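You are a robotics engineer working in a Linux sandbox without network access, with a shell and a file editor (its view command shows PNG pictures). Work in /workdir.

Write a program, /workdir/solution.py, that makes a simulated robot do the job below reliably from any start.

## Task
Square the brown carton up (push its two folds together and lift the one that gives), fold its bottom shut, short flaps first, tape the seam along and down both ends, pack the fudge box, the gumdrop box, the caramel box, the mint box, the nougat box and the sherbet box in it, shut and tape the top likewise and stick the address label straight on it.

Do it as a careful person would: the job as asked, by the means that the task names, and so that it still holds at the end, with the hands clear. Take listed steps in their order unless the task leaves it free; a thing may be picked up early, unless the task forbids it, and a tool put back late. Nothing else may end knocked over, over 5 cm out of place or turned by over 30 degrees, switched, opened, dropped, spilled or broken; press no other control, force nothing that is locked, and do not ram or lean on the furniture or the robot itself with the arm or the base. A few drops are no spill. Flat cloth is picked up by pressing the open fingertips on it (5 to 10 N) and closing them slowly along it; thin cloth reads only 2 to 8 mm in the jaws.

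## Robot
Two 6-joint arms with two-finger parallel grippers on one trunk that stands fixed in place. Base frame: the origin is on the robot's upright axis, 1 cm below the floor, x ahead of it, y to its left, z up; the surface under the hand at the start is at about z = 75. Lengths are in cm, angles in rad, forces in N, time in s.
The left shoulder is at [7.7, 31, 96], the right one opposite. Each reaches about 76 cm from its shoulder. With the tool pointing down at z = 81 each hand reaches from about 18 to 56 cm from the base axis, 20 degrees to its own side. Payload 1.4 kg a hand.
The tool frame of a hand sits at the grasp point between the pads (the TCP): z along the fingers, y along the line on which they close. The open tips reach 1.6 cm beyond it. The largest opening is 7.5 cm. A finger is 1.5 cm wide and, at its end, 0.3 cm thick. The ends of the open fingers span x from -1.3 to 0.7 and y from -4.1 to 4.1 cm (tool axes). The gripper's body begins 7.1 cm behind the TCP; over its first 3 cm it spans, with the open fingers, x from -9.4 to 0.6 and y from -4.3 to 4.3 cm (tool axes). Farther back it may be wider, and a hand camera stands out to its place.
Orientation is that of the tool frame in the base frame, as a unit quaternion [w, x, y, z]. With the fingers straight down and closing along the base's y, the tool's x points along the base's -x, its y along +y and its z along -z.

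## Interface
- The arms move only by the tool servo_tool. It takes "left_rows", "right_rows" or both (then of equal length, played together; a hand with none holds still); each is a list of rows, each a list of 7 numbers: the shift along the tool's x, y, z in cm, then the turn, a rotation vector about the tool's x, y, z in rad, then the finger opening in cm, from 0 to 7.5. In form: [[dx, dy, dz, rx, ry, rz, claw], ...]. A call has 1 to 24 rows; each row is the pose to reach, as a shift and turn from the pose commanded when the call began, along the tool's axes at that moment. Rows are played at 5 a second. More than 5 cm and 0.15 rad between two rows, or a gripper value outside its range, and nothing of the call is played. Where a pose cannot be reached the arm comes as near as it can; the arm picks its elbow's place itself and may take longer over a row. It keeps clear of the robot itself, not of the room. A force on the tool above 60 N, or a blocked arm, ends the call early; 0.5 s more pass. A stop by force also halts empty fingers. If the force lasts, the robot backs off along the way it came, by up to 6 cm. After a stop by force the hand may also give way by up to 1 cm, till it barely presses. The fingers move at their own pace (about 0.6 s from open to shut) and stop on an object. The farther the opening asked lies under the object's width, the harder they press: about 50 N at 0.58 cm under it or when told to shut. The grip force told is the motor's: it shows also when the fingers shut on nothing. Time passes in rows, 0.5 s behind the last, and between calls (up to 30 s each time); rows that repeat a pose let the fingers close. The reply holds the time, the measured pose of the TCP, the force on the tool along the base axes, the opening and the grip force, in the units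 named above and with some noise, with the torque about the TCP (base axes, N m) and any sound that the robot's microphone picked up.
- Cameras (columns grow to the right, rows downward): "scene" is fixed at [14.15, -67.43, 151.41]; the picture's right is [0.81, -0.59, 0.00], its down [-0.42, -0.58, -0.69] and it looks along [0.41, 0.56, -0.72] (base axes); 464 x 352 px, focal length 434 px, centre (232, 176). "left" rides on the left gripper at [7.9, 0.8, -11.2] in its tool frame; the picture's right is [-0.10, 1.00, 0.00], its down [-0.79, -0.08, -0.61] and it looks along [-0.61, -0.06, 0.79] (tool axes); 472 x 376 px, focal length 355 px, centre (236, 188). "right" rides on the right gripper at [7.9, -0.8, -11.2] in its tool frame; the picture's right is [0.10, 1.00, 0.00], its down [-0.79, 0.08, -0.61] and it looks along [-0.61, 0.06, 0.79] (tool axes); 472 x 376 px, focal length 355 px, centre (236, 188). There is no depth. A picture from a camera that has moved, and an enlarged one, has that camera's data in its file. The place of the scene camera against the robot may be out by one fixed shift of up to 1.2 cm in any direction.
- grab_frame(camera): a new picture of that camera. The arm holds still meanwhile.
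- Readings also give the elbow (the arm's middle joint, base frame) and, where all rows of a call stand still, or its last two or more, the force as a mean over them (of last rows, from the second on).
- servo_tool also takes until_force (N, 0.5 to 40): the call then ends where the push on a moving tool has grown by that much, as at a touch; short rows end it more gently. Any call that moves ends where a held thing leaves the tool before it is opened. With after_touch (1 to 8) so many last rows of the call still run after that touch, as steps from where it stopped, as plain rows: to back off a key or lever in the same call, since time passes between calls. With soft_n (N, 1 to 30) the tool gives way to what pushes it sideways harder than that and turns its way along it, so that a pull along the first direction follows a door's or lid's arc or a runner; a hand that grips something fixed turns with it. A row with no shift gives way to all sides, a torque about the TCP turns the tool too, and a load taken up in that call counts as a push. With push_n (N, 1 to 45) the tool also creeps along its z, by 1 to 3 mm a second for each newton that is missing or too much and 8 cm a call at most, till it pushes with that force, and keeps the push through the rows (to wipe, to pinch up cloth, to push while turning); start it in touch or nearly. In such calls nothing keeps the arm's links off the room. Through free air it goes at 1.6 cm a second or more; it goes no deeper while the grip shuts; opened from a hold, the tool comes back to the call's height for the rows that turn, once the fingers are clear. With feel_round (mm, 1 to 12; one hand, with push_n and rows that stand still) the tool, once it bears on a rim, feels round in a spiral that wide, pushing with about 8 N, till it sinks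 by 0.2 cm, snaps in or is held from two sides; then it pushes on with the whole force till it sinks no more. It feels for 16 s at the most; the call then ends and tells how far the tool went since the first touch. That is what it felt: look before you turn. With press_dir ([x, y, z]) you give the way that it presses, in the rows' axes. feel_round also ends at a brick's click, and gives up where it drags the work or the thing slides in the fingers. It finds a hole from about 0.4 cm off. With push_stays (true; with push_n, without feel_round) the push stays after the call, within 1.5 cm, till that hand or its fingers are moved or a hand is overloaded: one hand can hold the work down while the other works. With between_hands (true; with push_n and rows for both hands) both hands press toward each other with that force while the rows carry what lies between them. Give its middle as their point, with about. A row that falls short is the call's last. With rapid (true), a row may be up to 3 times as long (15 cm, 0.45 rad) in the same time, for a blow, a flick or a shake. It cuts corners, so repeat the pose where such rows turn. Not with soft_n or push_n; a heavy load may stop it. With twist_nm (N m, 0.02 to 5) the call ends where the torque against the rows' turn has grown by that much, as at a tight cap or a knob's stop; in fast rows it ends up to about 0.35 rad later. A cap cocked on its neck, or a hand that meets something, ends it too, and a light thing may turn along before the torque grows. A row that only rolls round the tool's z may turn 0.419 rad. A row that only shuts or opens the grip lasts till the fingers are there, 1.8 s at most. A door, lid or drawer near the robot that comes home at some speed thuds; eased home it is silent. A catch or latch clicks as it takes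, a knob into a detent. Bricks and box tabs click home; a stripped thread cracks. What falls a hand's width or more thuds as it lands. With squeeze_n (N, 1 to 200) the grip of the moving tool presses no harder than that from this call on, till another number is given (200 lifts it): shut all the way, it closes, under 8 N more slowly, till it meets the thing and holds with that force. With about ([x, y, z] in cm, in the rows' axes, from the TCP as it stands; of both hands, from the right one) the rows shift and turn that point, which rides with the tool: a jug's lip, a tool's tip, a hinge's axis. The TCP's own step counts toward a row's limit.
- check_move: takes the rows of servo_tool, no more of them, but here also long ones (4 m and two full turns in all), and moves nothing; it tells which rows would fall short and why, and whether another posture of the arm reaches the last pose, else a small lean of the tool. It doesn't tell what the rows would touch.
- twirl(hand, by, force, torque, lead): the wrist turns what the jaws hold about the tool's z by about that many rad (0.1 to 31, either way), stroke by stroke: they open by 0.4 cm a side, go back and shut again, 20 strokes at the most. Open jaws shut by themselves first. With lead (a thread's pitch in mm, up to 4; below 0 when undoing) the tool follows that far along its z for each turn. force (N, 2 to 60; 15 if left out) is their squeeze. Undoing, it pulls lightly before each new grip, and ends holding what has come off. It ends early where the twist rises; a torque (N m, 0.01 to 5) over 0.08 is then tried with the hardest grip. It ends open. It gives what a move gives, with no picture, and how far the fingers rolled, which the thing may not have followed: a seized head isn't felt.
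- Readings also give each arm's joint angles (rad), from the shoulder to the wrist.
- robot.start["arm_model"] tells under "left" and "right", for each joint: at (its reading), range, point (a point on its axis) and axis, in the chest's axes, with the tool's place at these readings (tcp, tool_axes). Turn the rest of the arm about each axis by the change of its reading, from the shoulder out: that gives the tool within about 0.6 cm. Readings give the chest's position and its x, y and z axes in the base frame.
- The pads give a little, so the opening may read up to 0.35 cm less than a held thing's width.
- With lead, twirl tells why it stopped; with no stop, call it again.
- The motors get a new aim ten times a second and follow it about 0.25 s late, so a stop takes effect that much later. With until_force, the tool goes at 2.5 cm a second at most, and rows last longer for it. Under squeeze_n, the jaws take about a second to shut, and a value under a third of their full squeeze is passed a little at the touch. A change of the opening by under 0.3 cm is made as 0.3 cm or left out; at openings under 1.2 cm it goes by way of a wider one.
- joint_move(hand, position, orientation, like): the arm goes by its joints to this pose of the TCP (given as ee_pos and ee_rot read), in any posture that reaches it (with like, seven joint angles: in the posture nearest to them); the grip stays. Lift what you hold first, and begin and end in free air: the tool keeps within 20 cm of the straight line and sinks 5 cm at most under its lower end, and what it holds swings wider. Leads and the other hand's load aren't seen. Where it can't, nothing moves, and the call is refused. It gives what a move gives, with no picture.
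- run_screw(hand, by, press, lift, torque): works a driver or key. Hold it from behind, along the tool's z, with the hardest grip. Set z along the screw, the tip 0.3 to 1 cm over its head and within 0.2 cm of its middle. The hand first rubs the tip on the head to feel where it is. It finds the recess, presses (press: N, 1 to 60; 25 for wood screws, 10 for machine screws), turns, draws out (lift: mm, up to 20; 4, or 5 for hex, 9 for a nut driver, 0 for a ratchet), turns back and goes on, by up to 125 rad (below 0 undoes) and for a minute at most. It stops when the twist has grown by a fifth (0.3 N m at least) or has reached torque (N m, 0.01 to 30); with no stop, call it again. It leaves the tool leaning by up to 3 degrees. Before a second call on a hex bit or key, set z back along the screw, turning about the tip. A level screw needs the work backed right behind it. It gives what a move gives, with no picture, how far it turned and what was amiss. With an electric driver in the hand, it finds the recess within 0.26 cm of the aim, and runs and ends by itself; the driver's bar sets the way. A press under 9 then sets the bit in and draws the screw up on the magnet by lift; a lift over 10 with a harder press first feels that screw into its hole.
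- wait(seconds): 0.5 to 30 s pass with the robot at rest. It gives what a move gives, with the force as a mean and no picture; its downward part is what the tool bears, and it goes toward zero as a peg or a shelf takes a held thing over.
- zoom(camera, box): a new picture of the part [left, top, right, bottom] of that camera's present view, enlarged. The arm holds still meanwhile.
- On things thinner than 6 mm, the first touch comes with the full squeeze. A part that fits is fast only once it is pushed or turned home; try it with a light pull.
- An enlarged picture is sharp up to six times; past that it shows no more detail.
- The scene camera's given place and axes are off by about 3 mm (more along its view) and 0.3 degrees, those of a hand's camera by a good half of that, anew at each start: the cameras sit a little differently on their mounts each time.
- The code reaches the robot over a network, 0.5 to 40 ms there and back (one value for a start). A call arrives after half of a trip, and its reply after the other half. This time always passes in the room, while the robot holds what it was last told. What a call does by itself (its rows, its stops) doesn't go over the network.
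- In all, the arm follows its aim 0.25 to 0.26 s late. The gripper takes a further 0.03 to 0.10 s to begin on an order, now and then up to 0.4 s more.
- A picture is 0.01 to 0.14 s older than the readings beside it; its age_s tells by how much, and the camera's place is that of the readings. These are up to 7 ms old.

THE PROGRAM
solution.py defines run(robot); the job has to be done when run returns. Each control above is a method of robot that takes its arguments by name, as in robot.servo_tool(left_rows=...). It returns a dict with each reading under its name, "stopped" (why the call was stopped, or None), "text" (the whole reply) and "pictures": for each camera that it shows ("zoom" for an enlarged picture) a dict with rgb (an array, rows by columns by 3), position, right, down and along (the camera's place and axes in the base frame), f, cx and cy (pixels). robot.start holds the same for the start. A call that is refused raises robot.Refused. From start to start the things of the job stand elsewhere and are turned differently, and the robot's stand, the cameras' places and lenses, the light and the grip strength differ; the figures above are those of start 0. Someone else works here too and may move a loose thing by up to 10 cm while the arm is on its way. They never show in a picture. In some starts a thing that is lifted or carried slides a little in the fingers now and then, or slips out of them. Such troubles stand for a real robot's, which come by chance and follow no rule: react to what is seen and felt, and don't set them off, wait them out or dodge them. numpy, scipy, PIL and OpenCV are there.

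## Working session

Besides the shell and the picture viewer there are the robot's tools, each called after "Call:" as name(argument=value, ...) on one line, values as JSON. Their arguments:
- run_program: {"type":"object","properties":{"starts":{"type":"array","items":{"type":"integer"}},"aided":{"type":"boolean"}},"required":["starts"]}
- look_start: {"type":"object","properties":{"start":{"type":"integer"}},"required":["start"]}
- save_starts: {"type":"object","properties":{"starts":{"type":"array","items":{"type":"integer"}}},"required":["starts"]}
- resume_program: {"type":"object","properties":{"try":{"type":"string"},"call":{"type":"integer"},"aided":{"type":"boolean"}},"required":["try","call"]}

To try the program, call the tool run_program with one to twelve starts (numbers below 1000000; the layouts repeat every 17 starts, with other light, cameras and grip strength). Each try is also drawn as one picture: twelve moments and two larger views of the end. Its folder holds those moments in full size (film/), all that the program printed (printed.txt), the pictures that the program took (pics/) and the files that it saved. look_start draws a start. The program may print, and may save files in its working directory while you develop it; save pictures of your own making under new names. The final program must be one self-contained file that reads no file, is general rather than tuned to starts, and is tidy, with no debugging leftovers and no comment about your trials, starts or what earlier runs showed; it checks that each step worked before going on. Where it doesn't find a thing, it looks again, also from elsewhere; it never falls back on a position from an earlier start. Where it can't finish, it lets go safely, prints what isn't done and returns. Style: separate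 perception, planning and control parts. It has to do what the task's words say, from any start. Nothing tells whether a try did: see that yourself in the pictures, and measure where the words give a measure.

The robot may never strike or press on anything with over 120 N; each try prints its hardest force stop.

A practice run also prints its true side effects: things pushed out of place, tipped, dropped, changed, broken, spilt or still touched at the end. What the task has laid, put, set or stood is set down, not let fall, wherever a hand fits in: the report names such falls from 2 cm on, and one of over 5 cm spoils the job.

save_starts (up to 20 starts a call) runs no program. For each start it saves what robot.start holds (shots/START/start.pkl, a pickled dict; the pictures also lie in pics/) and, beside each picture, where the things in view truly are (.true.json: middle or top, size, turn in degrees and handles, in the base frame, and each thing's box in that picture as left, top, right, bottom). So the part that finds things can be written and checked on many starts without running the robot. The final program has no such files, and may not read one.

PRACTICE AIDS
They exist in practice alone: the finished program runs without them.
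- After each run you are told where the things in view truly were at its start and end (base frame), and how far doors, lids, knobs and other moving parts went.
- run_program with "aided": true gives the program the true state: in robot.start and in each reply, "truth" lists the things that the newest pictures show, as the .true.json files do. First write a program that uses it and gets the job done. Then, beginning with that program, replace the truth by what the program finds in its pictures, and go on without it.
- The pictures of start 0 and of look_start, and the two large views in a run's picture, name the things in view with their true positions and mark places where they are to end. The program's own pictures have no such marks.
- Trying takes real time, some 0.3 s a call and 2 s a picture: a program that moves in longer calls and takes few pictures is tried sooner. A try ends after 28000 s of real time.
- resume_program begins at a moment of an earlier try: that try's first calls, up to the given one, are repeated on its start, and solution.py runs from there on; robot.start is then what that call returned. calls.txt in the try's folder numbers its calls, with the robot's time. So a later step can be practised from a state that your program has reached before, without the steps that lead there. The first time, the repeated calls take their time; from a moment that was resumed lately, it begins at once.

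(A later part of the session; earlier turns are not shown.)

```bash
cd /workdir && cat src/g_plans.py
```

```text
# =============================================================================================
# Planning: where to work, and how to take hold of each thing
# =============================================================================================

def from_above(tools, height):
    """Paths that come straight down to the tool poses."""
    return np.stack([shift(z=height) @ tools, tools], -3)


HANGING_GRASP = shift(10, 0, -0.8) @ rot_y(165) @ rot_z(180)      # the tool in the gun's frame, turned so that the gun can hang


def plan_gun_grasp(arm, room, *guns):
    """The plain grasp from above, pitched as little as reaches the gun at each of these places."""
    pitches = np.arange(5, 51, 5)
    grasps = shift(10, 0, -0.8) @ rot_y(180 - pitches)
    comfort = np.min([rate_paths(arm, from_above(gun.own_frame @ grasps, 11), room, OPEN) for gun in guns], 0)
    return grasps[best_of(comfort - 0.008 * pitches, 'take hold of the tape gun')]


def gun_load(grasp):
    return np.c_[apply(inverse(grasp), Gun.BALLS[:, :3]), Gun.BALLS[:, 3]]


def gun_on_seam(carton, along, up, dip):
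    """The gun's pose with its roller at this place in the seam's plane; at a dip of 90 it hangs plumb."""
    return carton.frame @ shift(along, 0, up) @ rot_x(90) @ rot_z(-dip) @ pose(-Gun.ROLLER)


TAB = 5.7                           # how far the tape goes down each end
FIRST_DIP, LAST_DIP = 98, 46


def plan_work_spot(arms, place, upright):
    """Where the carton stands on the table and the gun can go along all of its seam.

    The seam points just past the left shoulder, so that the left arm can reach along the gun's far side.
    """
    shoulder = place_of(arms['left'].base)
    x, y, past = grid(np.arange(40, 53, 1), np.arange(-20, 15, 1.5), [1, 3, 5, 8])
    yaw = bearing([x - shoulder[0], y - shoulder[1]]) + past
    spots = Carton(x, y, place.table, yaw, place.carton.scale, corner=90, L=-16 * upright, lying=False, other_end_shut=upright)
    wall, grasp = spots.end + Gun.ROLLER_RADIUS, HANGING_GRASP
    stations = ((wall + 4, -TAB, FIRST_DIP), (wall + 2, 3, FIRST_DIP), (0, 3, 75), (-wall, 3, LAST_DIP), (-wall, 1 - TAB, LAST_DIP + 1))
    paths = np.stack([gun_on_seam(spots, along, spots.top + up, dip) @ grasp for along, up, dip in stations], 1)
    room = room_of(place, place.carton, place.gun, *place.boxes.values())
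    ground = spots.patch((-12.5, 12.5), (-9, 9))
    merit = (rate_paths(arms['right'], paths, room, 2.2, 0, gun_load(grasp)) - 0.02 * np.abs(past - 5)
             + 0.06 * np.minimum(place.inside_edges(ground).min(1), 1.5)
             + 0.04 * np.minimum(distance_to([place.label, place.board], ground).min(1), 8))
    merit -= 0.08 * np.maximum(norm((spots.place - shoulder)[:, :2]), 45) if upright else 0.004 * np.hypot(x - 42, y + 7)
    return spots.moved_to(spots.frame[best_of(merit, 'tape the carton anywhere on the table')])


def plan_gun_rest(arm, place, spot):
    """Where the gun can lie out of the way, turned so that either grasp reaches it."""
    x, y, yaw = grid(np.arange(12, 42, 2), np.arange(-76, -44, 2), np.arange(0, 80, 6))
    guns = replace(place.gun, x=x, y=y, yaw=yaw)
    room = room_of(place, place.gun)
    comfort = np.minimum(*(rate_paths(arm, from_above(guns.own_frame @ grasp, 11), room, OPEN)
                           for grasp in (HANGING_GRASP, plan_gun_grasp(arm, room, place.gun))))
    ground = np.concatenate([guns.patch((0, 13), (-1, 1)), guns.patch((14, 31), (-4.5, 7.5))], 1)
    merit = (comfort + 0.1 * np.minimum(place.inside_edges(guns.patch((11, 27), (-2, 5))).min(1), 5)
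             + 0.1 * np.minimum(distance_to(place.things(place.gun), ground).min(1), 4)
             + 0.015 * np.minimum(norm(ground - spot.point(14, 0, 0)).min(1), 22)
             - 0.004 * norm(guns.point(15, 0, 0) - place.gun.point(15, 0, 0)))
    return guns.moved_to(guns.frame[best_of(merit, 'lay the tape gun down within reach')])


def plan_squaring_spot(place, spot):
    """Where to slide the flat carton, with room at both folds for a finger."""
    carton = place.carton
    x, y, yaw = grid(np.arange(38, 52, 1.5), np.arange(-22, 12, 2), np.arange(-100, -74, 5))
    ways = [replace(carton, x=carton.x + part * (x - carton.x), y=carton.y + part * (y - carton.y),
                    yaw=carton.yaw + part * (yaw - carton.yaw)) for part in (0.2, 0.5, 0.8, 1)]
    fixed, goals = [place.label, place.gun, place.board], ways[-1]
    space = [distance_to(fixed, way.patch((-21, 21), (-14, 14))).min(1) for way in ways]
    merit = (np.minimum(np.min(space, 0), 2) + np.minimum(space[-1], 4)
             + np.minimum(distance_to(fixed, goals.point(22, 0, 1.5)), 7)
             + np.minimum(place.inside_edges(goals.patch((-21, 4), (-14, 14))).min(1), 0)
             - 0.1 * np.hypot(x - spot.x + 1, y - spot.y) - 0.05 * np.abs(yaw + 87))
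    return goals.moved_to(goals.frame[merit.argmax()])


def plan_rolling_spot(place, spot):
    """Where the carton comes to lie when it has been drawn back and rolled away from the robot."""
    x, y, yaw = grid(np.arange(38, 56), np.arange(-10, 11, 2), np.arange(-85, -29, 5))
    goals = replace(spot, x=x, y=y, yaw=yaw, lying=True, other_end_shut=True)
    ground = goals.patch((-12.5, 12.5), (-26, 9.5))
    space = np.min([distance_to([place.label, place.board], ground).min(1), PEDESTAL.distance(ground + 9 * UP).min(1),
                    place.inside_edges(goals.patch((-11, 11), (-9.5, -9))).min(1)], 0)
    merit = np.minimum(space, 2.5) - 0.03 * np.abs(yaw - spot.yaw + 18) - 0.1 * np.hypot(x - spot.x - 2, y - spot.y - 7)
    return goals.moved_to(goals.frame[merit.argmax()])


def fold_touch(carton, hand, pitch, corner=0., up=0., out=0.):
    """A fingertip at the lying carton's left fold, or at its right one as that swings up to `corner`."""
    half = (carton.length + carton.width * cos(carton.corner)) / 2
    along = -half - CARD - out if hand == 'left' else carton.length - half + carton.width * cos(corner) + 2 * CARD + out
    height = up + (hand == 'right') * carton.width * sin(corner)
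    lean = np.maximum(28, 0.75 * (corner - 40)) if hand == 'left' else 15 + np.clip(0.1 * (corner - 20), 0, 7)
    return fingertip_at(carton.point(along, 0, height), carton.frame @ rot_y(-lean) @ rot_z(90) @ rot_y(180 - pitch))


def fold_clasp(carton, hand, pitch, up=0., out=0.):
    """The open hand with its outer finger's pad at a fold of the flat carton, and the other finger above it."""
    side = SIDE[hand]
    outer = carton.frame @ shift(side * ((carton.length + carton.width) / 2 + CARD + out), 0, up) @ rot_y(side * 20)
    return outer @ shift(-side * OPEN / 2) @ rot_z(90) @ rot_y(180 - pitch) @ pose(-FINGERTIP)


STRADDLE_GAP = 5.2


def fold_straddle(carton, pitch, corner, up, gap, out=0.):
    """The open fingers astride the raised right fold, with the inner one's tip over the upper wall.

    At the straddling gap the outer one's tip is at the right wall.
    """
    lean, slope = 38, np.clip(corner, 52, 104)
    fold = carton.length / 2 + carton.width * (cos(corner) - cos(carton.corner) / 2) + CARD
    along = fold - (STRADDLE_GAP * sin(lean) - up) * cos(slope) / sin(slope) - STRADDLE_GAP * cos(lean)
    inner = carton.frame @ shift(along + out, 0, carton.width * sin(corner) + 2 * CARD + up)
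    return inner @ rot_y(lean - 20 * ramp(corner, 104, 136)) @ shift(gap / 2) @ rot_z(90) @ rot_y(180 - pitch) @ pose(-FINGERTIP)


def plan_fold_pitch(arm, poses, room, gap, liked=15):
    """The forward pitch at which a hand keeps its fold within reach; `poses` gives its poses for a pitch."""
    pitches = np.arange(-25, 51, 5)
    comfort = rate_paths(arm, np.stack(poses(pitches), 1), room, gap)
    return pitches[best_of(comfort - 0.003 * np.abs(pitches - liked), 'reach the carton\'s fold')]


def flap_pinch(carton, name, along, slant, flip, depth, angle=None):
    """The tool with its pads on both faces of a flap, the fingers slanting along its crease."""
    return carton.flap_frame(name, angle) @ shift(along, 0, carton.flap - depth) @ rot_y(180 - slant) @ rot_z(flip)


PINCH_GAP = 4.5


def plan_pinch(arm, name, states, room, middling=0.004):
    """Poses of a pinch that holds a flap through states of the carton; the first and last are clear of it.

    A state is a pair: a motion of the whole carton, and the carton that it is applied to.
    """
    half = states[0][1].span(name) / 2 - 2.5
    along, slant, flip, depth = grid(np.linspace(-half, half, 9), np.arange(-80, 81, 8), [0, 180], [1.2, 2.2])
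    pinches = [motion @ flap_pinch(carton, name, along, slant, flip, depth) for motion, carton in states]
    rooms = []
    for motion, carton in states:
        blocks = [Block(motion @ block.frame, block.half) for block in carton.blocks()]
        flap = blocks.pop(4 + FLAPS.index(name))
        rooms.append(room.plus(blocks, [flap]))
    comfort, ends = rate_paths(arm, np.stack(pinches, 1), rooms, 0, 0), []
    for end in (0, -1):
        (motion, carton), flap = states[end], rooms[end].grasped[-1]
        below = (pinches[end][:, :3, :3] @ FINGER_BALLS[:, :3].T).swapaxes(1, 2) @ -flap.frame[:3, 2] + FINGER_BALLS[:, 3]
        ends.append(motion @ flap_pinch(carton, name, along, slant, flip, -1.2 - below.max(1)))
        comfort = np.minimum(comfort, rate_paths(arm, np.stack([ends[-1], pinches[end]], 1), rooms[end], PINCH_GAP, 0) + 0.05)
    best = best_of(comfort - middling * np.abs(along) - 0.001 * np.abs(slant) + 0.06 * depth, 'pinch the flap')
    return np.array([tools[best] for tools in (ends[0], *pinches, ends[1])])


def folding(carton, name, angle):
    """States of the carton while one flap is folded to the angle."""
    return [(np.eye(4), replace(carton, **{name: now})) for now in np.linspace(getattr(carton, name), angle, 5)]


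def standing_up(lying, goal, bend):
    """States of a lying carton that is lifted by its upper flap, set on an edge, and tipped upright at the goal."""
    upright, half_width = replace(lying, lying=False), lying.width / 2 + CARD
    first = lying.frame @ shift(y=lying.flap / 2 - lying.rim / 2)
    last = goal.frame @ shift(y=-half_width)
    states = [(np.eye(4), replace(lying, F=-bend))]
    for tilt, part, lift in ((75, 0, 1), (60, 0.15, 2.5), (50, 0.6, 2.5), (43, 1, 2), (43, 1, -0.2), (30, 1, -0.2),
                             (15, 1, -0.1), (0, 1, 0)):
        tipped = rot_x(tilt) @ shift(y=half_width)
        swing = min(0, apply(tipped, [0, half_width, lying.rim])[1])
        motion = blend(first, last, part) @ shift(0, -swing, lift) @ tipped
        states.append((motion @ inverse(upright.frame), replace(upright, F=-bend * tilt / 90)))
    return states


def rolling(carton, goal):
    """Motions that tilt a standing carton onto its far edge, draw it back, and lay it over that edge at the goal."""
    first, last = carton.frame @ shift(y=carton.width / 2 + CARD), goal.frame @ shift(y=-carton.top / 2)
    stages = [(0, 0, 0), (10, 0, 0), (10, 1, 0), *((tilt, 1, -0.2) for tilt in (28, 44, 60, 75, 90))]
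    return [blend(first, last, part) @ shift(z=lift) @ rot_x(-tilt) @ inverse(first) for tilt, part, lift in stages]


ROLLING_SQUEEZE = 11


def plan_roll(arm, hand, carton, goal, room):
    """Poses of the fingertip on this hand's end wall; the first and last are clear of it.

    It is so far to the near side that the carton's own weight turns it about the two fingertips.
    """
    motions = rolling(carton, goal)
    frames, rooms = [], []
    for motion, out in [(motions[0], 3), *((motion, 0) for motion in motions), (motions[-1], 3)]:
        moved = motion @ carton.frame
        frames.append(pose(apply(moved, [SIDE[hand] * (carton.end + out), -5, 14])) @ rot_z(bearing(moved[:3, 0])))
        rooms.append(room.plus(Block(motion @ block.frame, block.half) for block in carton.blocks()))
    return plan_touch(arm, frames, rooms, -SIDE[hand] * ROLLING_SQUEEZE * X, slippery=True)


def box_grasps(box, along, pitch, flip, roll=0, skew=0):
    """Tool poses in the box's frame, with the fingertips just over the table and the pads about `along` the box."""
    up = max(0.2, box.size[2] - 3.2) + 0.9 * np.abs(sin(pitch)) + 4 * np.abs(sin(roll))
    tip = shift(along, 0, up) @ rot_z(flip + skew) @ shift(-1.2 * sin(pitch)) @ rot_x(roll) @ rot_y(180 + pitch)
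    return tip @ pose(-FINGERTIP)


def box_load(box, in_tool):
    """Balls that cover a box whose frame has this pose in the tool's."""
    radius = box.size[2] / 2
    return np.c_[apply(in_tool, rectangle(*np.abs(box.size[:2] - 2 * radius)) + radius * UP), np.full(4, radius + 0.3)]


def rate_picks(arm, box, room, neat):
    """The grasps that can be had: their values, the pose that gets each, and its comfort.

    The hand may come askew, as the closing fingers turn the box straight; for a neat grasp, only a little.
    """
    along, pitch, flip = grid(np.linspace(-1, 1, 7) * (box.size[0] / 2 - 1.5), np.arange(-78, 79, 6), [0, 180])
    roll, skew = grid([0], [0, -8, 8]) if neat else grid([0, -10, 10], [0, -8, 8, -16, 16])
    picks = box.frame @ box_grasps(box, along[:, None], pitch[:, None], flip[:, None], roll, skew)
    comfort = rate_paths(arm, from_above(picks.reshape(-1, 4, 4), 5), room.plus(grasped=box.blocks()), OPEN, 0)
    comfort = comfort.reshape(picks.shape[:2]) - 0.012 * np.abs(roll) - 0.0003 * skew ** 2
    comfort[np.abs(along)[:, None] + 2.5 * np.abs(sin(skew)) > box.size[0] / 2 - 1.3] = -np.inf
    usable = np.flatnonzero(np.isfinite(comfort).any(1))
    return (np.array([along, pitch, flip])[:, usable], picks[usable, comfort[usable].argmax(1)],
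            (comfort.max(1) - 0.03 * along ** 2 - 0.001 * np.abs(pitch))[usable])


def plan_transfer(arm, box, goals, merits, room, goal_room, release, neat):
    """The index of the best goal frame, and the poses at which to take the box and to set it down there."""
    grasps, picks, comfort = rate_picks(arm, box, room, neat)
    if not neat:
        comfort[comfort < -0.05] = -np.inf
    puts = goals[:, None] @ box_grasps(box, *grasps)
    ease = rate_paths(arm, from_above(puts.reshape(-1, 4, 4), 5), goal_room, release, 0).reshape(puts.shape[:2])
    goal, grasp = np.unravel_index(best_of(ease + merits[:, None] + comfort, 'move the box'), ease.shape)
    return goal, picks[grasp], puts[goal, grasp]


def busy_ground(*areas):
    """Points that cover the areas, each given as a carton and limits in its frame."""
    return np.vstack([carton.patch(along, across) for carton, along, across in areas])


def free_spots(arm, box, place, busy, room):
    """Frames that are clear of the busy ground, and where the hand can take the box again in this room; with their merits.

    Best are those that allow the pitches needed for packing, and then the outermost, as they leave space for more boxes.
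    """
    x, y, turn = grid(np.arange(20, 66, 1.5), np.arange(14, 66, 1.5), np.arange(-90, 90, 22.5))
    boxes = replace(box, x=x, y=y, table=place.table, yaw=bearing([x - 6, y - 30]) + turn)
    space = distance_to(place.things(box), boxes.patch((-4, 4), (-4, 4), 4)).min(1)
    apart, inside, reach = cdist(boxes.place, busy).min(1) - 4.5, place.inside_edges(boxes.place), np.hypot(x - 6, y - 30)
    merit = (0.08 * np.minimum(space, 2) + 0.005 * np.minimum(apart, 22) + 0.03 * np.minimum(inside, 5)
             - 0.015 * np.abs(reach - np.clip(reach, 27, 47)) - 0.4 * sin(turn) ** 2)
    free = np.flatnonzero((space > 0.7) & (apart > 0) & (inside > 3.5))
    picks = boxes.frame[free, None] @ box_grasps(box, 0, *grid([-18, -36, 6, -48], [0, 180]))
    possible = rate_paths(arm, from_above(picks.reshape(-1, 4, 4), 5), room, OPEN, 0).reshape(-1, 4, 2).max(2) > 0.1
    merit[free] += 0.2 * possible[:, :2].sum(1)
    free = free[possible.any(1)]
    best = free[np.argsort(-merit[free])[:200:1 + (len(free) > 100)]]
    return np.concatenate([boxes.frame[best], boxes.frame[best] @ rot_z(180)]), np.tile(merit[best], 2)


def handover_spots(box, carton):
    """Frames on the flat carton where the left hand can take the box over, and the merit of each."""
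    along, across, turn = grid([-15, -10, -5], [-5, 0, 5], np.arange(-180, 180, 22.5))
    x, y, top = carton.point(along, across, 3 * CARD).T
    boxes = replace(box, x=x, y=y, table=top, yaw=bearing([x - 6, y - 30]) + turn)
    return boxes.frame, -0.3 * sin(turn) ** 2 - 0.01 * np.hypot(x - 6, y - 30)


def plan_drag(arm, box, place):
    """Where to draw a box that is far or lies crosswise, and the poses of the fingertip; the first and last are above it.

    The fingertip's bare edge grips near one end, so the box swings in behind it.
    """
    heading, far, end, side = grid(np.arange(-45, 46, 15), [5, 8], [-1, 1], [-1, 0, 1])
    toward = bearing([6 - box.x, 30 - box.y]) + heading
    first = box.point(end * (box.size[0] / 2 - 1.4), side * (box.size[1] / 2 - 1.3), box.size[2])
    last = first + far[:, None] * vec(cos(toward), sin(toward), 0)
    trail = 0.4 * wrap(box.yaw + 90 * (1 - end) - toward, 360)
    x, y, _ = (last - (box.size[0] / 2 - 1.4) * vec(cos(toward + trail), sin(toward + trail), 0)).T
    goals = replace(box, x=x, y=y, yaw=toward + trail)
    space = distance_to(place.things(box), goals.patch((-4, 4), (-3.5, 3.5))).min(1)
    merit = far * cos(heading) + 4 * np.minimum(space, 2) - 0.1 * np.abs(heading + trail) - 0.05 * np.abs(trail) - 2 * np.abs(side)
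    pitch, skew = grid(np.arange(25, 58, 4), [-10, 0, 10])
    axes = (rot_z(bearing(box.place - place_of(arm.base)) + skew) @ rot_y(180 - pitch))[:, None, :3, :3]
    paths = np.stack([pose(stop, axes) @ pose(-BARE_EDGE) for stop in (first + 3 * UP, first, last, last + 3 * UP)], 2).reshape(-1, 4, 4, 4)
    comfort = rate_paths(arm, paths, room_of(place, box), 0, 4).reshape(len(pitch), -1)
    best = best_of(20 * comfort + np.where(space > 0, merit, -np.inf), 'draw the box nearer')
    return box.moved_to(goals.frame[best % len(merit)]), paths[best]


def plan_nudge(arm, box, place):
    """Where to push a box that is too far away, and the poses of the fingertip; the first and last are above it."""
    heading, far = grid(np.arange(-80, 81, 10), [4, 7])
    toward = bearing([6 - box.x, 30 - box.y]) + heading
    ways = vec(cos(toward), sin(toward), 0)
    along, across = np.abs(cos(toward - box.yaw)), np.abs(sin(toward - box.yaw))
    behind = 0.5 + 0.5 / np.maximum(along / box.size[0], across / box.size[1])
    goals = replace(box, x=box.x + far * ways[:, 0], y=box.y + far * ways[:, 1])
    space = distance_to(place.things(box), goals.patch((-4, 4), (-3, 3))).min(1)
    merit = far * cos(heading) + 4 * np.minimum(space, 2) + 12 * np.where(along > 0.9, along, across)
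    rooms = [room_of(place)] * 2 + [room_of(place, box)] * 3
    for index in np.argsort(-merit)[:14]:
        frames = [pose(box.place + (ahead - behind[index]) * ways[index] + up * UP)
                  for ahead, up in ((-2, 6), (-2, 1), (far[index], 1), (far[index] - 1.5, 1), (far[index] - 1.5, 6))]
        with contextlib.suppress(NoWay):
            return box.moved_to(goals.frame[index]), plan_touch(arm, frames, rooms, -0.1 * UP)
    raise NoWay('there is no way to push the box nearer')


def plan_flap_push(arm, hand, name, states, rooms, across=0.):
    """Poses in which a shut fingertip hovers before a short flap, and then has it in each later state of the carton."""
    frames = [states[0].flap_frame(name, getattr(states[0], name) - 22)] + [state.flap_frame(name) for state in states[1:]]
    points = [apply(frame, [0, -0.35, 6.6]) + states[0].way(0, across, 0) for frame in frames]
    return plan_stroke(arm, points, [room.plus(state.blocks()) for room, state in zip(rooms, states)],
                       states[0].way(-0.5 * SIDE[hand], 0, -1))


def plan_flap_press(arm, carton, name, room):
    """Poses in which the fingertip's bare edge takes a creased flap down; the first and last are clear of it."""
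    along, lean, pitch = grid(np.arange(-9, 1, 1.5), np.arange(-15, 11, 5), np.arange(-36, 37, 4))
    axes, now = (carton.hinge(name) @ rot_x(-40) @ rot_y(pitch) @ rot_x(40 - lean) @ rot_z(90) @ rot_x(180))[:, :3, :3], getattr(carton, name)
    stations = [(now - 12, 11), (now - 13, 7.3), *np.linspace((now - 3, 7), (90, 6.6), 5), (45, 11)]
    paths = np.stack([pose(apply(carton.flap_frame(name, angle), [0, -CARD / 2, out]) + carton.way(along, 0, 0), axes)
                      @ pose(-BARE_EDGE) for angle, out in stations], 1)
    comfort = rate_paths(arm, paths, room.plus(carton.blocks(name + 'LR')), 0, 4)
    return paths[best_of(comfort - 0.002 * np.abs(lean) - 0.004 * np.abs(pitch) + 0.01 * along, 'press the flap down')]


def plan_seam_hold(arm, carton, room):
    """The open fingers with one tip on each shut long flap, near the left end."""
    along, pitch, skew, flip = grid([-6, -7.5, -9], np.arange(0, 51, 5), [0, -10, 10, -20, 20], [0, 180])
    tools = fingertip_at(carton.point(along, 0, carton.top), carton.frame @ rot_z(skew) @ rot_y(180 - pitch) @ rot_z(flip))
    comfort = rate_paths(arm, from_above(tools, 7), room, OPEN)
    return tools[best_of(comfort - 0.003 * np.abs(pitch - 25) - 0.004 * np.abs(skew), 'hold the flaps down')]


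def packing_place(carton, box):
    """The next box as it is to lie, in the carton's frame.

    The right end takes two stacks of two, and the two lowest boxes go before them. The left end stays
    empty, so that its flap can be pushed far in.
    """
    count, (length, width, _) = len(carton.contents), box.size
    side = (1, -1, -1, 1, 1, -1)[count]
    right_end = carton.length / 2 - 0.5
    if count in (1, 3):
        right_end -= carton.contents[0].size[0] + (1.5 if side > 0 else 0.9)
    packed = replace(box, x=right_end - length / 2, y=side * (width / 2 + 0.6), table=2 * CARD, yaw=0)
    if count < 4:
        return packed
    under = carton.contents[1 - side]
    return replace(packed, x=packed.x - 0.4, y=under.y, table=under.table + under.size[2])


def plan_entry(arm, carton, put, drop, room, gap):
    """Poses that lead from above the open flaps down to `drop` over the pose at which a box is set down."""
    local = inverse(carton.frame) @ shift(z=drop) @ put
    along, across, pitch = grid(np.arange(-1, 5) - local[0, 3], [0.5, 0.8], np.arange(-15, 41, 5))
    rise = carton.rim + carton.flap + 4.5 - local[2, 3]
    paths = np.stack([carton.frame @ pose(place_of(local) + part * vec(along, -across * local[1, 3], rise))
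                      @ rot_y(-pitch * part ** 2) @ pose(axes=local[:3, :3]) for part in np.linspace(1, 0, 7)], 1)
    comfort = rate_paths(arm, paths, room, gap, 0) + rate_paths(arm, paths[:, :-2], room, 0)
    return paths[best_of(comfort - 0.002 * np.abs(pitch), 'get into the carton')]


LABEL_FREE = 9.5        # how much of the label sticks out of the fingers
LABEL_PIN = 4.4         # from its middle to where it is pressed on first


def label_pinch(face, tilt, slant, flip):
    """The tool with a label's end between its pads, bent up by the tilt."""
    tip = fingertip_at(vec(0, -1.6 * sin(slant), 0), rot_z(slant) @ rot_y(90) @ rot_z(90 + flip))
    return face @ shift(Label.LENGTH / 2 - LABEL_FREE) @ rot_y(tilt) @ tip


def peeling(label, pinch, heights):
    """The pinch at these heights over a label, whose far end stays in place until it hangs free."""
    ahead = LABEL_FREE - np.sqrt(LABEL_FREE ** 2 - np.minimum(heights, 0.65 * LABEL_FREE) ** 2)
    return pose(label.way(ahead, 0, heights)) @ pinch


def plan_labelling(arms, place):
    """The label as it is to lie beside the seam, the right hand's pinch at the feeder and there, and the left one's pin."""
    label, carton = place.label, place.carton
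    tilt, slant, flip, turn, half = grid([20, 25, 30, 35], np.arange(-60, 61, 7.5), [0, 180], [0, 180], [-1, 1])
    x, y, _ = carton.point(0, half * 0.24 * carton.width, 0).T
    goals = Label(x, y, place.table, carton.yaw + turn, height=carton.top)
    picks, puts = label_pinch(label.face, tilt, slant, flip), label_pinch(goals.face, tilt, slant, flip)
    paths = [np.stack([pose(lying.way(along, 0, up)) @ pinch for along, up in ((-4.5, 0), (0, 0), (2, 8), (-4, 5))], 1)
             for lying, pinch in ((label, picks), (goals, shift(z=0.8) @ puts))]
    rooms = room_of(place, label).plus(label.blocks()[:1]), room_of(place)
    comfort = np.minimum(*(rate_paths(arms['right'], path, room, 0) for path, room in zip(paths, rooms)))
    merit = np.minimum(comfort, 0.15) - 0.006 * tilt - 0.002 * np.abs(slant)
    while True:
        best = best_of(merit, 'bring the label onto the carton')
        room = replace(room_of(place), balls=arms['right'].swept(paths[1][best, :2], 2))
        with contextlib.suppress(NoWay):
            pin, = plan_touch(arms['left'], [goals.face[best] @ shift(LABEL_PIN)], room, -8 * UP, slippery=True)
            return goals.moved_to(goals.frame[best]), picks[best], puts[best], pin
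        merit[best] = -np.inf
```

```bash
cd /workdir && cat src/h_control.py; sed -n 1,330p src/j_job.py
```

```text
# =============================================================================================
# Control: driving the two arms
# =============================================================================================

class Hands:
    """Moves the tools to true poses; the arm models turn these into what the motors should read."""

    def __init__(self, robot):
        self.robot = robot
        self.reading = dict(robot.start)
        self.ideal = {hand: Arm(hand) for hand in HANDS}
        self.arm = dict(self.ideal)
        self.order = {hand: self.read_pose(hand) for hand in HANDS}
        self.gap = dict.fromkeys(HANDS, OPEN)
        self.load = dict.fromkeys(HANDS)
        self.pinching = dict.fromkeys(HANDS, False)
        self.holding_down = dict.fromkeys(HANDS, False)
        self.adrift = set()

    def call(self, control, **arguments):
        try:
            reply = getattr(self.robot, control)(**arguments)
        except self.robot.Refused as refusal:
            raise Trouble(f'{control} was refused: {refusal}') from refusal
        self.reading.update(reply)
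        return reply

    def read_pose(self, hand):
        w, x, y, z = self.reading[f'{hand}_ee_rot']
        return pose(self.reading[f'{hand}_ee_pos'], Rotation.from_quat([x, y, z, w]).as_matrix())

    def joints(self, hand):
        return self.ideal[hand].solve(self.read_pose(hand))[0]

    def ordered_joints(self, hand):
        return self.ideal[hand].solve(self.order[hand])[0]

    def tool(self, hand):
        return self.arm[hand].tool(self.joints(hand))

    def fingertip(self, hand):
        return apply(self.tool(hand), FINGERTIP)

    def opening(self, hand):
        return self.reading[f'{hand}_finger_gap']

    def holds(self, hand):
        """Whether something thick is still between the shut fingers."""
        self.wait(1)
        return self.opening(hand) > 1

    def busy(self, hand):
        return self.pinching[hand] or self.holding_down[hand]

    def balls(self, hand):
        return self.arm[hand].balls(self.joints(hand), self.opening(hand), self.load[hand])

    def pressing(self, hand, tool, force):
        return self.arm[hand].exerting(tool, (force, FINGERTIP))

    def wait(self, seconds):
        self.call('wait', seconds=seconds)

    def move(self, step=3., turn=0.13, **goals):
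        """Straight through the poses given for each hand, by at most `step` and `turn` a row."""
        corners = {hand: [self.order[hand]] for hand in goals}
        for hand, tools in goals.items():
            joints, margins = self.arm[hand].solve(np.reshape(tools, (-1, 4, 4)))
            if margins.min() < -0.08:
                raise Trouble(f'a pose is out of the {hand} arm\'s reach')
            corners[hand] += list(self.ideal[hand].tool(np.clip(joints, *JOINT_RANGE)))
        paths = {hand: [] for hand in goals}
        for legs in zip(*(zip(poses, poses[1:]) for poses in corners.values())):
            count = 1 + int(max(max(norm(place_of(second) - place_of(first)) / step,
                                    norm(turn_between(first, second)) / turn) for first, second in legs))
            for hand, leg in zip(goals, legs):
                paths[hand] += [blend(*leg, (index + 1) / count) for index in range(count)]
        self.play(paths)

    def insist(self, **goals):
        """A move of open fingers. The robot stops it if card that was between both pads comes free; it then goes on."""
        try:
            self.move(**goals)
        except Trouble as trouble:
            if 'left the tool' not in str(trouble):
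                raise
            self.move(**goals)

    def play(self, paths, **options):
        count = len(next(iter(paths.values())))
        for batch in np.array_split(np.arange(count), -(-count // 24)):
            rows = {f'{hand}_rows': [self.row(hand, path[index]) for index in batch] for hand, path in paths.items()}
            reply = self.call('servo_tool', **rows, **options)
            self.adrift.update(hand for hand in HANDS if reply['stopped'] or f'{hand} hand out of reach' in reply['text'])
            for hand, path in paths.items():
                self.order[hand] = self.read_pose(hand) if reply['stopped'] else path[batch[-1]]
            if reply['stopped']:
                raise Trouble(f'a move was cut short ({reply["stopped"]})')

    def aim_anew(self, hand, order):
        """After a stop or a shortfall, the pose from which the robot counts its rows is not known. This sets it."""
        x, y, z, w = Rotation.from_matrix(order[:3, :3]).as_quat().tolist()
        self.order[hand] = self.read_pose(hand)
        with contextlib.suppress(Trouble):
            if not self.call('joint_move', hand=hand, position=place_of(order).tolist(), orientation=[w, x, y, z])['stopped']:
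                self.order[hand] = order
                self.adrift.remove(hand)

    def row(self, hand, target):
        offset = apply(inverse(self.order[hand]), place_of(target))
        return [*offset.tolist(), *turn_between(self.order[hand], target).tolist(), float(self.gap[hand])]

    def grip(self, **gaps):
        gaps = {hand: gap for hand, gap in gaps.items() if gap != self.gap[hand]}
        if gaps:
            self.gap.update(gaps)
            self.play({hand: [self.order[hand]] for hand in gaps}, squeeze_n=200)

    def grip_gently(self, hand, squeeze):
        """Under 8 N the fingers shut slowly, so they meet the thing with that force first."""
        self.gap[hand] = 0
        for force in (7, squeeze):
            self.play({hand: [self.order[hand]] * 3}, squeeze_n=force)

    def pinch(self, hand):
        self.pinching[hand] = True
        self.grip(**{hand: 0})

    def unpinch(self, hand, clear):
        self.grip(**{hand: PINCH_GAP})
        self.pinching[hand] = False
        self.move(**{hand: clear}, step=2)

    def draw_back(self, hand, distance, way=None):
        """Along the fingers or the given way, as far as the arm can."""
        tool = self.tool(hand)
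        tools = pose(np.outer(np.linspace(0, distance, 9), -tool[:3, 2] if way is None else unit(way))) @ tool
        self.move(**{hand: tools[max(0, np.cumprod(self.arm[hand].solve(tools)[1] > -0.02).sum() - 1)]}, step=2)

    def travel(self, hand, goal, room, step=4.5):
        """To a tool pose or a posture, round whatever is in the room."""
        arm = self.arm[hand]
        if goal.ndim == 2:
            goal, margin = arm.solve(goal)
            if margin < -0.03:
                raise Trouble(f'a goal is out of the {hand} arm\'s reach')
        if hand in self.adrift:
            self.aim_anew(hand, self.read_pose(hand))
        start, goal = np.clip([self.ordered_joints(hand), goal], *JOINT_RANGE)
        if np.abs(goal - start).max() < 0.003:
            return
        room = replace(room, balls=self.balls(OTHER[hand]))
        poses = self.ideal[hand].tool(plan_route(arm, start, goal, room, self.opening(hand), self.load[hand]))
        path = [poses[0]]
        for before, after in zip(poses, poses[1:]):
            if norm(place_of(after) - place_of(path[-1])) > step or norm(turn_between(path[-1], after)) > 0.032 * step:
                path.append(before)
        self.play({hand: path[1:] + [poses[-1]]})
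        if hand in self.adrift:
            if norm(place_of(poses[-1] - self.read_pose(hand))) > 4:
                raise Trouble(f'the {hand} arm fell short of its goal')
            self.aim_anew(hand, poses[-1])


# =============================================================================================
# The job
# =============================================================================================

class Worker:
    """What all steps share: the workplace, the hands and eyes, and ways to try a thing again."""

    def __init__(self, robot):
        self.place = Workplace()
        self.hands = Hands(robot)
        self.eyes = Eyes(self.hands, self.place)
        self.spot = self.packing_spot = None

    def room(self, *without):
        return room_of(self.place, *without)

    def room_for(self, hand, *without):
        """The room with the other arm in it, if that has to stay where it is."""
        other = OTHER[hand]
        return replace(self.room(*without), balls=self.hands.balls(other) if self.hands.busy(other) else ())

    def give_way(self, hand, tools):
        """Take an idle hand out of the way of the other one's poses."""
        hands = self.hands
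        if not hands.busy(hand) and Room(0, balls=hands.balls(hand)).apart(*hands.arm[OTHER[hand]].swept(tools)).min() < 6:
            hands.travel(hand, ASIDE[hand], self.room())

    def until(self, done, act, look=lambda: None, tries=3):
        """Act and look until the check is met; after trouble, let go and begin again from what is then seen."""
        trouble = None
        for _ in range(tries):
            if done():
                return
            try:
                act()
            except Trouble as caught:
                trouble = caught
                print(f'Trying again: {trouble}')
                self.let_go()
            look()
        if not done():
            raise trouble or Trouble('it did not work in several tries')

    def shape(self, done, act, tries=3, **spread):
        """The same for work on the carton; `spread` tells which of its measures may turn out otherwise."""
        seen = [self.place.carton]
        self.until(lambda: done(self.place.carton), act,
                   lambda: seen.append(self.eyes.look_at_carton(or_else=seen[-1:], **spread)), tries)

    def persist(self, act):
        """The same for an action that checks itself; gives its result."""
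        results = []
        self.until(lambda: results, lambda: results.append(act()))
        return results[0]

    def let_go(self, which=HANDS):
        """Stop pushing, open the fingers and draw the hands back. A hand that still carries something keeps it."""
        hands = self.hands
        for hand in which:
            if hands.load[hand] is None:
                with contextlib.suppress(Trouble):
                    hands.move(**{hand: hands.tool(hand)})
                    if hands.opening(hand) > 0.1 or hands.pinching[hand]:
                        hands.grip(**{hand: min(OPEN, hands.opening(hand) + 3)})
                    hands.draw_back(hand, 6, UP - 2 * hands.tool(hand)[:3, 2])
                hands.pinching[hand] = hands.holding_down[hand] = False

    def hold_down(self, tool, force, gap, height):
        """Come down from the height with the left hand, and keep pressing at this pose."""
        hands = self.hands
        hands.grip(left=gap)
        hands.travel('left', shift(z=height) @ tool, self.room())
        hands.move(left=shift(z=height - 0.5) @ tool)
        tool = pose(place_of(tool - hands.tool('left')) * [1, 1, 0]) @ tool
        hands.holding_down['left'] = True
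        hands.move(left=[hands.pressing('left', shift(z=part * height) @ tool, -share * force * UP)
                         for part, share in ((0.5, 0), (0, 0.4), (0, 1))], step=1)

    def lift_off(self, hand, tool, height):
        """Stop holding something down at this pose."""
        self.hands.move(**{hand: tool}, step=2)
        self.hands.draw_back(hand, height, UP - 0.4 * tool[:3, 2])
        self.hands.holding_down[hand] = False

    def survey(self):
        self.eyes.survey()
        self.spot, self.packing_spot = (plan_work_spot(self.hands.arm, self.place, upright) for upright in (False, True))

    def clear_hands(self):
        for hand in HANDS:
            self.hands.travel(hand, REST[hand], self.room())


class BoxHandler(Worker):
    """Moves the boxes of sweets."""
    SQUEEZE = 12        # the boxes are of thin card

    def room_round(self, box):
        """The light carton gets a wide berth, as a mere brush would shift it or bend a flap."""
        carton = self.place.carton
        return self.room(box, carton).plus(carton.blocks(), spare=0 if carton.lying else 1.8)

    def take_box(self, name, hand, pick, neat):
        hands, box = self.hands, self.place.boxes[name]
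        hands.travel(OTHER[hand], REST[OTHER[hand]], self.room())
        hands.grip(**{hand: OPEN})
        hands.travel(hand, shift(z=5) @ pick, self.room())
        hands.move(**{hand: shift(z=3.5) @ pick})
        lag = place_of(shift(z=3.5) @ pick - hands.tool(hand))
        if not self.eyes.still_there(hand, box, lambda view: like_box(view, name, box.place)):
            raise Trouble(f'the {name} box has been moved')
        hands.move(**{hand: pose(lag) @ pick}, step=1.2)
        hands.grip_gently(hand, self.SQUEEZE)
        hands.move(**{hand: shift(z=5) @ pick}, step=1.2)
        if not -1 < hands.opening(hand) - box.size[1] < (0.8 if neat else 1.6):
            hands.move(**{hand: pick}, step=1.2)
            raise Trouble(f'the {name} box is not well in the hand')

    @contextlib.contextmanager
    def carrying_box(self, name, hand, pick, load, neat):
        """After trouble on the way the box is put back or, if it has slipped out, expected under the hand."""
        hands, box = self.hands, self.place.boxes[name]
        self.take_box(name, hand, pick, neat)
        hands.load[hand] = load
        try:
            yield
        except Trouble:
            with contextlib.suppress(Trouble):
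                if hands.holds(hand):
                    hands.travel(hand, shift(z=5) @ pick, self.room(box), step=3)
                    hands.move(**{hand: pick}, step=1.2)
            x, y, _ = place_of(hands.tool(hand))
            self.place.boxes[name] = replace(box, x=x, y=y, table=self.place.table)
            raise
        finally:
            hands.load[hand] = None

    def move_box(self, name, hand, goals, merits):
        hands, place, box = self.hands, self.place, self.place.boxes[name]
        room = self.room_round(box)
        index, pick, put = plan_transfer(hands.arm[hand], box, goals, merits, room, room, OPEN, neat=False)
        with self.carrying_box(name, hand, pick, box_load(box, inverse(put) @ goals[index]), neat=False):
            hands.travel(hand, shift(z=5) @ put, self.room(box), step=3)
            hands.move(**{hand: put}, step=1.2)
        place.boxes[name] = replace(box.moved_to(goals[index]), table=goals[index][2, 3])
        hands.grip(**{hand: OPEN})
        hands.move(**{hand: shift(z=5) @ put})

    def shove_box(self, name, hand, goal, tools, press=0.):
        """With the shut fingertip, which presses down from its second pose to its third."""
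        hands, (hover, first, last, *away) = self.hands, tools
        hands.travel(OTHER[hand], REST[OTHER[hand]], self.room())
        hands.grip(**{hand: 0})
        hands.travel(hand, hover, self.room())
        self.place.boxes[name] = goal
        hands.move(**{hand: [first, *hands.pressing(hand, np.array([first, last]), -press * UP), last, *away]}, step=0.8)

    def fetch_box(self, name, busy):
        """Bring a box to where the left hand reaches it well or, failing that, a stage nearer."""
        arms, place, box = self.hands.arm, self.place, self.eyes.look_at_box(name)
        with contextlib.suppress(NoWay):
            return self.move_box(name, 'left', *free_spots(arms['left'], box, place, busy, self.packing_room(box)))
        with contextlib.suppress(NoWay):
            return self.shove_box(name, 'left', *plan_drag(arms['left'], box, place), press=4)
        if place.carton.lying and box.table < place.table + CARD:
            with contextlib.suppress(NoWay):
                return self.move_box(name, 'right', *handover_spots(box, place.carton))
        with contextlib.suppress(NoWay):
            return self.shove_box(name, 'left', *plan_nudge(arms['left'], box, place))
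        return self.shove_box(name, 'right', *plan_nudge(arms['right'], box, place))

    def packing_room(self, box):
        """The room in which the box will be picked up for packing."""
        return self.room(box, self.place.carton).plus(self.packing_spot.blocks(), spare=3.5)

    def lies_well(self, name, busy):
        box = self.place.boxes[name]
        (_, pitch, _), _, comfort = rate_picks(self.hands.arm['left'], box, self.packing_room(box), neat=False)
        return distance_to([box], busy).min() > 0 and box.table < self.place.table + CARD and (comfort[np.abs(pitch) < 50] > 0.05).any()

    def gather_boxes(self):
        """Take the boxes off the ground that the carton will need, and bring them within the left hand's reach."""
        place, goal = self.place, plan_squaring_spot(self.place, self.spot)
        ways = [place.carton.moved_to(blend(place.carton.frame, goal.frame, part)) for part in (0, 0.3, 0.6, 1)]
        busy = busy_ground(*((way, (-21, 21), (-14.5, 14.5)) for way in ways[1:]), *((way, (-25, -21), (-5, 3)) for way in ways),
                           (goal, (-25, 5), (-16, 16)), (self.spot, (-21, 19), (-14, 14)),
                           (plan_rolling_spot(place, self.spot), (-14, 14), (-26, 11)), self.packing_area())
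        for name in sorted(BOXES, key=lambda name: norm(place.boxes[name].place - place_of(self.hands.arm['left'].base))):
            self.until(lambda: self.lies_well(name, busy), lambda: self.fetch_box(name, busy), tries=6)

    def packing_area(self):
        return self.packing_spot, (-20, 19), (-14, 11)


class Packer(BoxHandler):
    """Puts the boxes into the carton with the left hand."""

    def plan_packing(self, box, packed):
        """The hand leans toward the middle, as the open fingers are wider than the box."""
        arm, carton = self.hands.arm['left'], self.place.carton
        release, panels = box.size[1] + 0.8, carton.blocks()[:8]
        tilt, turn, closer = grid([-6, -3, 0, 3, 6, 9, 12], [0, 180], [0, 0.35, 0.7] if packed.x < 3 else [0])
        goals = (carton.frame @ packed.frame @ shift(closer, 0, 0.3 + 0.07 * np.abs(tilt))
                 @ rot_x(7 * np.sign(packed.y)) @ rot_y(tilt) @ rot_z(turn))
        room, entrance = (self.room(box, carton).plus(panels[::2], spare=0.2).plus(panels[1::2], spare=vec(0, spare, 0.3))
                          for spare in ((0.7, 1) if packed.x < 3 else (2, 2)))
        index, pick, put = plan_transfer(arm, box, goals, -0.006 * np.abs(tilt) - 0.15 * closer,
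                                         self.room_round(box), room, release, neat=True)
        load = box_load(box, inverse(put) @ goals[index])
        return pick, load, plan_entry(arm, carton, put, max(1.8, 4.4 - packed.table), entrance, release), put

    def pack_box(self, name):
        hands, place = self.hands, self.place
        box = self.eyes.look_at_box(name)
        packed = packing_place(place.carton, box)
        try:
            pick, load, entry, put = self.plan_packing(box, packed)
        except NoWay:
            self.fetch_box(name, busy_ground(self.packing_area()))
            return
        with self.carrying_box(name, 'left', pick, load, neat=True):
            hands.travel('left', entry[0], self.room(box), step=3)
            hands.move(left=entry[1:], step=1.5)
            put = pose(place_of(entry[-1] - hands.tool('left')) * [1, 1, 0.5]) @ put
            hands.move(left=put, step=0.8)
        place.boxes[name] = replace(box.moved_to(place.carton.frame @ packed.frame), table=place.table + packed.table)
        hands.grip(left=hands.opening('left') + 1)
        hands.move(left=[shift(z=2) @ put, *entry[-2::-1]], step=2)

    def pack(self, name):
        place = self.place
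        self.until(lambda: place.carton.holds(place.boxes[name]), lambda: self.pack_box(name), tries=6)
        box = place.boxes.pop(name)
        place.carton = replace(place.carton, contents=(*place.carton.contents, packing_place(place.carton, box)))
        self.eyes.look_at_carton(['left'], x=1, y=1, yaw=3)


class GunHandler(Worker):
    """Takes up the tape gun and lays it down."""
    grasp = gun_home = gun_rest = None

    def bearing_gun(self, gun_pose, force=np.zeros(3)):
        """The pose to aim at so that the sagging arm has the gun here and pushes with its roller."""
        in_tool = inverse(self.grasp)
        return self.hands.arm['right'].exerting(gun_pose @ self.grasp, (Gun.WEIGHT * UP, apply(in_tool, Gun.WEIGHT_AT)),
                                                (force, apply(in_tool, Gun.ROLLER)))

    def take_gun(self, hanging, goal):
        hands = self.hands
        hands.grip(right=OPEN)
        gun = self.eyes.look_at_gun()
        if hanging and not gun.is_near(goal, 3, 8):
            self.move_gun(goal)
            gun = self.eyes.look_at_gun()
        self.grasp = HANGING_GRASP if hanging else plan_gun_grasp(hands.arm['right'], self.room(gun), gun, goal)
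        pick = gun.own_frame @ self.grasp
        hands.travel('right', shift(z=8) @ pick, self.room())
        hands.move(right=shift(z=5) @ pick)
        if not self.eyes.still_there('right', gun, like_gun):
            raise Trouble('the tape gun has been moved')
        hands.move(right=pose(place_of(shift(z=5) @ pick - hands.tool('right'))) @ pick, step=1.5)
        hands.grip(right=0)
        if not 1.4 < hands.opening('right') < 2.8:
            raise Trouble('the tape gun is not well in the hand')
        hands.move(right=[self.bearing_gun(shift(z=up) @ gun.own_frame) for up in (1, 10)], step=1)
        hands.load['right'], self.place.gun = gun_load(self.grasp), None

    def lay_gun(self, gun):
        hands = self.hands
        hands.travel('right', self.bearing_gun(shift(z=10) @ gun.own_frame), self.room(), step=3)
        hands.move(right=[self.bearing_gun(shift(z=1) @ gun.own_frame), gun.own_frame @ self.grasp], step=1)
        hands.grip(right=6)
        hands.load['right'], self.place.gun = None, gun
        hands.move(right=shift(z=9) @ gun.own_frame @ self.grasp)

    @contextlib.contextmanager
    def carrying_gun(self, hanging, goal):
        """Take up the gun, and lay it at the goal afterwards, also after trouble."""
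        hands = self.hands
        self.persist(lambda: self.take_gun(hanging, goal))
        try:
            yield
            self.lay_gun(goal)
        except Trouble:
            self.let_go(['left'])
            if hands.load['right'] is not None and hands.holds('right'):
                hands.draw_back('right', 8, UP)
                self.lay_gun(goal)
            elif not self.place.gun:
                hands.load['right'], self.place.gun = None, goal.moved_to(hands.tool('right') @ inverse(self.grasp))
            raise

    def move_gun(self, goal):
        with self.carrying_gun(False, goal):
            pass

    def ready_gun(self):
        """Turn the gun aside so that it can be gripped for taping."""
        self.gun_home = self.eyes.look_at_gun()
        self.gun_rest = plan_gun_rest(self.hands.arm['right'], self.place, self.spot)
        self.persist(lambda: self.move_gun(self.gun_rest))

    def return_gun(self):
        self.persist(lambda: self.move_gun(self.gun_home))


class Erector(BoxHandler):
    """Squares the carton, stands it up and turns it over."""

    def squeeze_folds(self, carton, pitches, force, corner=0.):
        """Aims for both hands that push the two folds toward each other."""
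        tools = {'left': fold_touch(carton, 'left', pitches['left'], corner, -0.5),
                 'right': fold_touch(carton, 'right', pitches['right'], corner, -0.5 - 2.5 * ramp(corner, 25, 90))}
        way = unit(place_of(tools['right'] - tools['left']))
        forces = {'left': force * carton.way(1, 0, 0) - 2 * UP, 'right': -force * way}
        return {hand: self.hands.pressing(hand, tools[hand], forces[hand]) for hand in HANDS}

    def fold_pitch(self, hand, corners):
        carton = self.place.carton
        return plan_fold_pitch(self.hands.arm[hand], lambda pitch: [fold_touch(carton, hand, pitch, corner, up, 1.5)
                                                                    for corner in corners for up in (4, 0.5)], self.room(carton), 0)

    def slide_flat(self, goal):
        """Between two pads, which grip the card where the fingers' outsides would slip."""
        hands, carton = self.hands, self.place.carton
        ways = [carton.moved_to(blend(carton.frame, goal.frame, part)) for part in np.linspace(0, 1, 6)]
        stations = [(carton, 4, 1.5), (carton, -0.3, 1.5), *((way, -0.3) for way in ways), (goal, 0, 1.5), (goal, 4, 1.5)]
        paths, aims, pull = {}, {}, 2 * unit(goal.place - carton.place)
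        for hand in HANDS:
            pitch = plan_fold_pitch(hands.arm[hand], lambda pitch: [fold_clasp(way, hand, pitch, up, 1.5) for way in (carton, goal)
```

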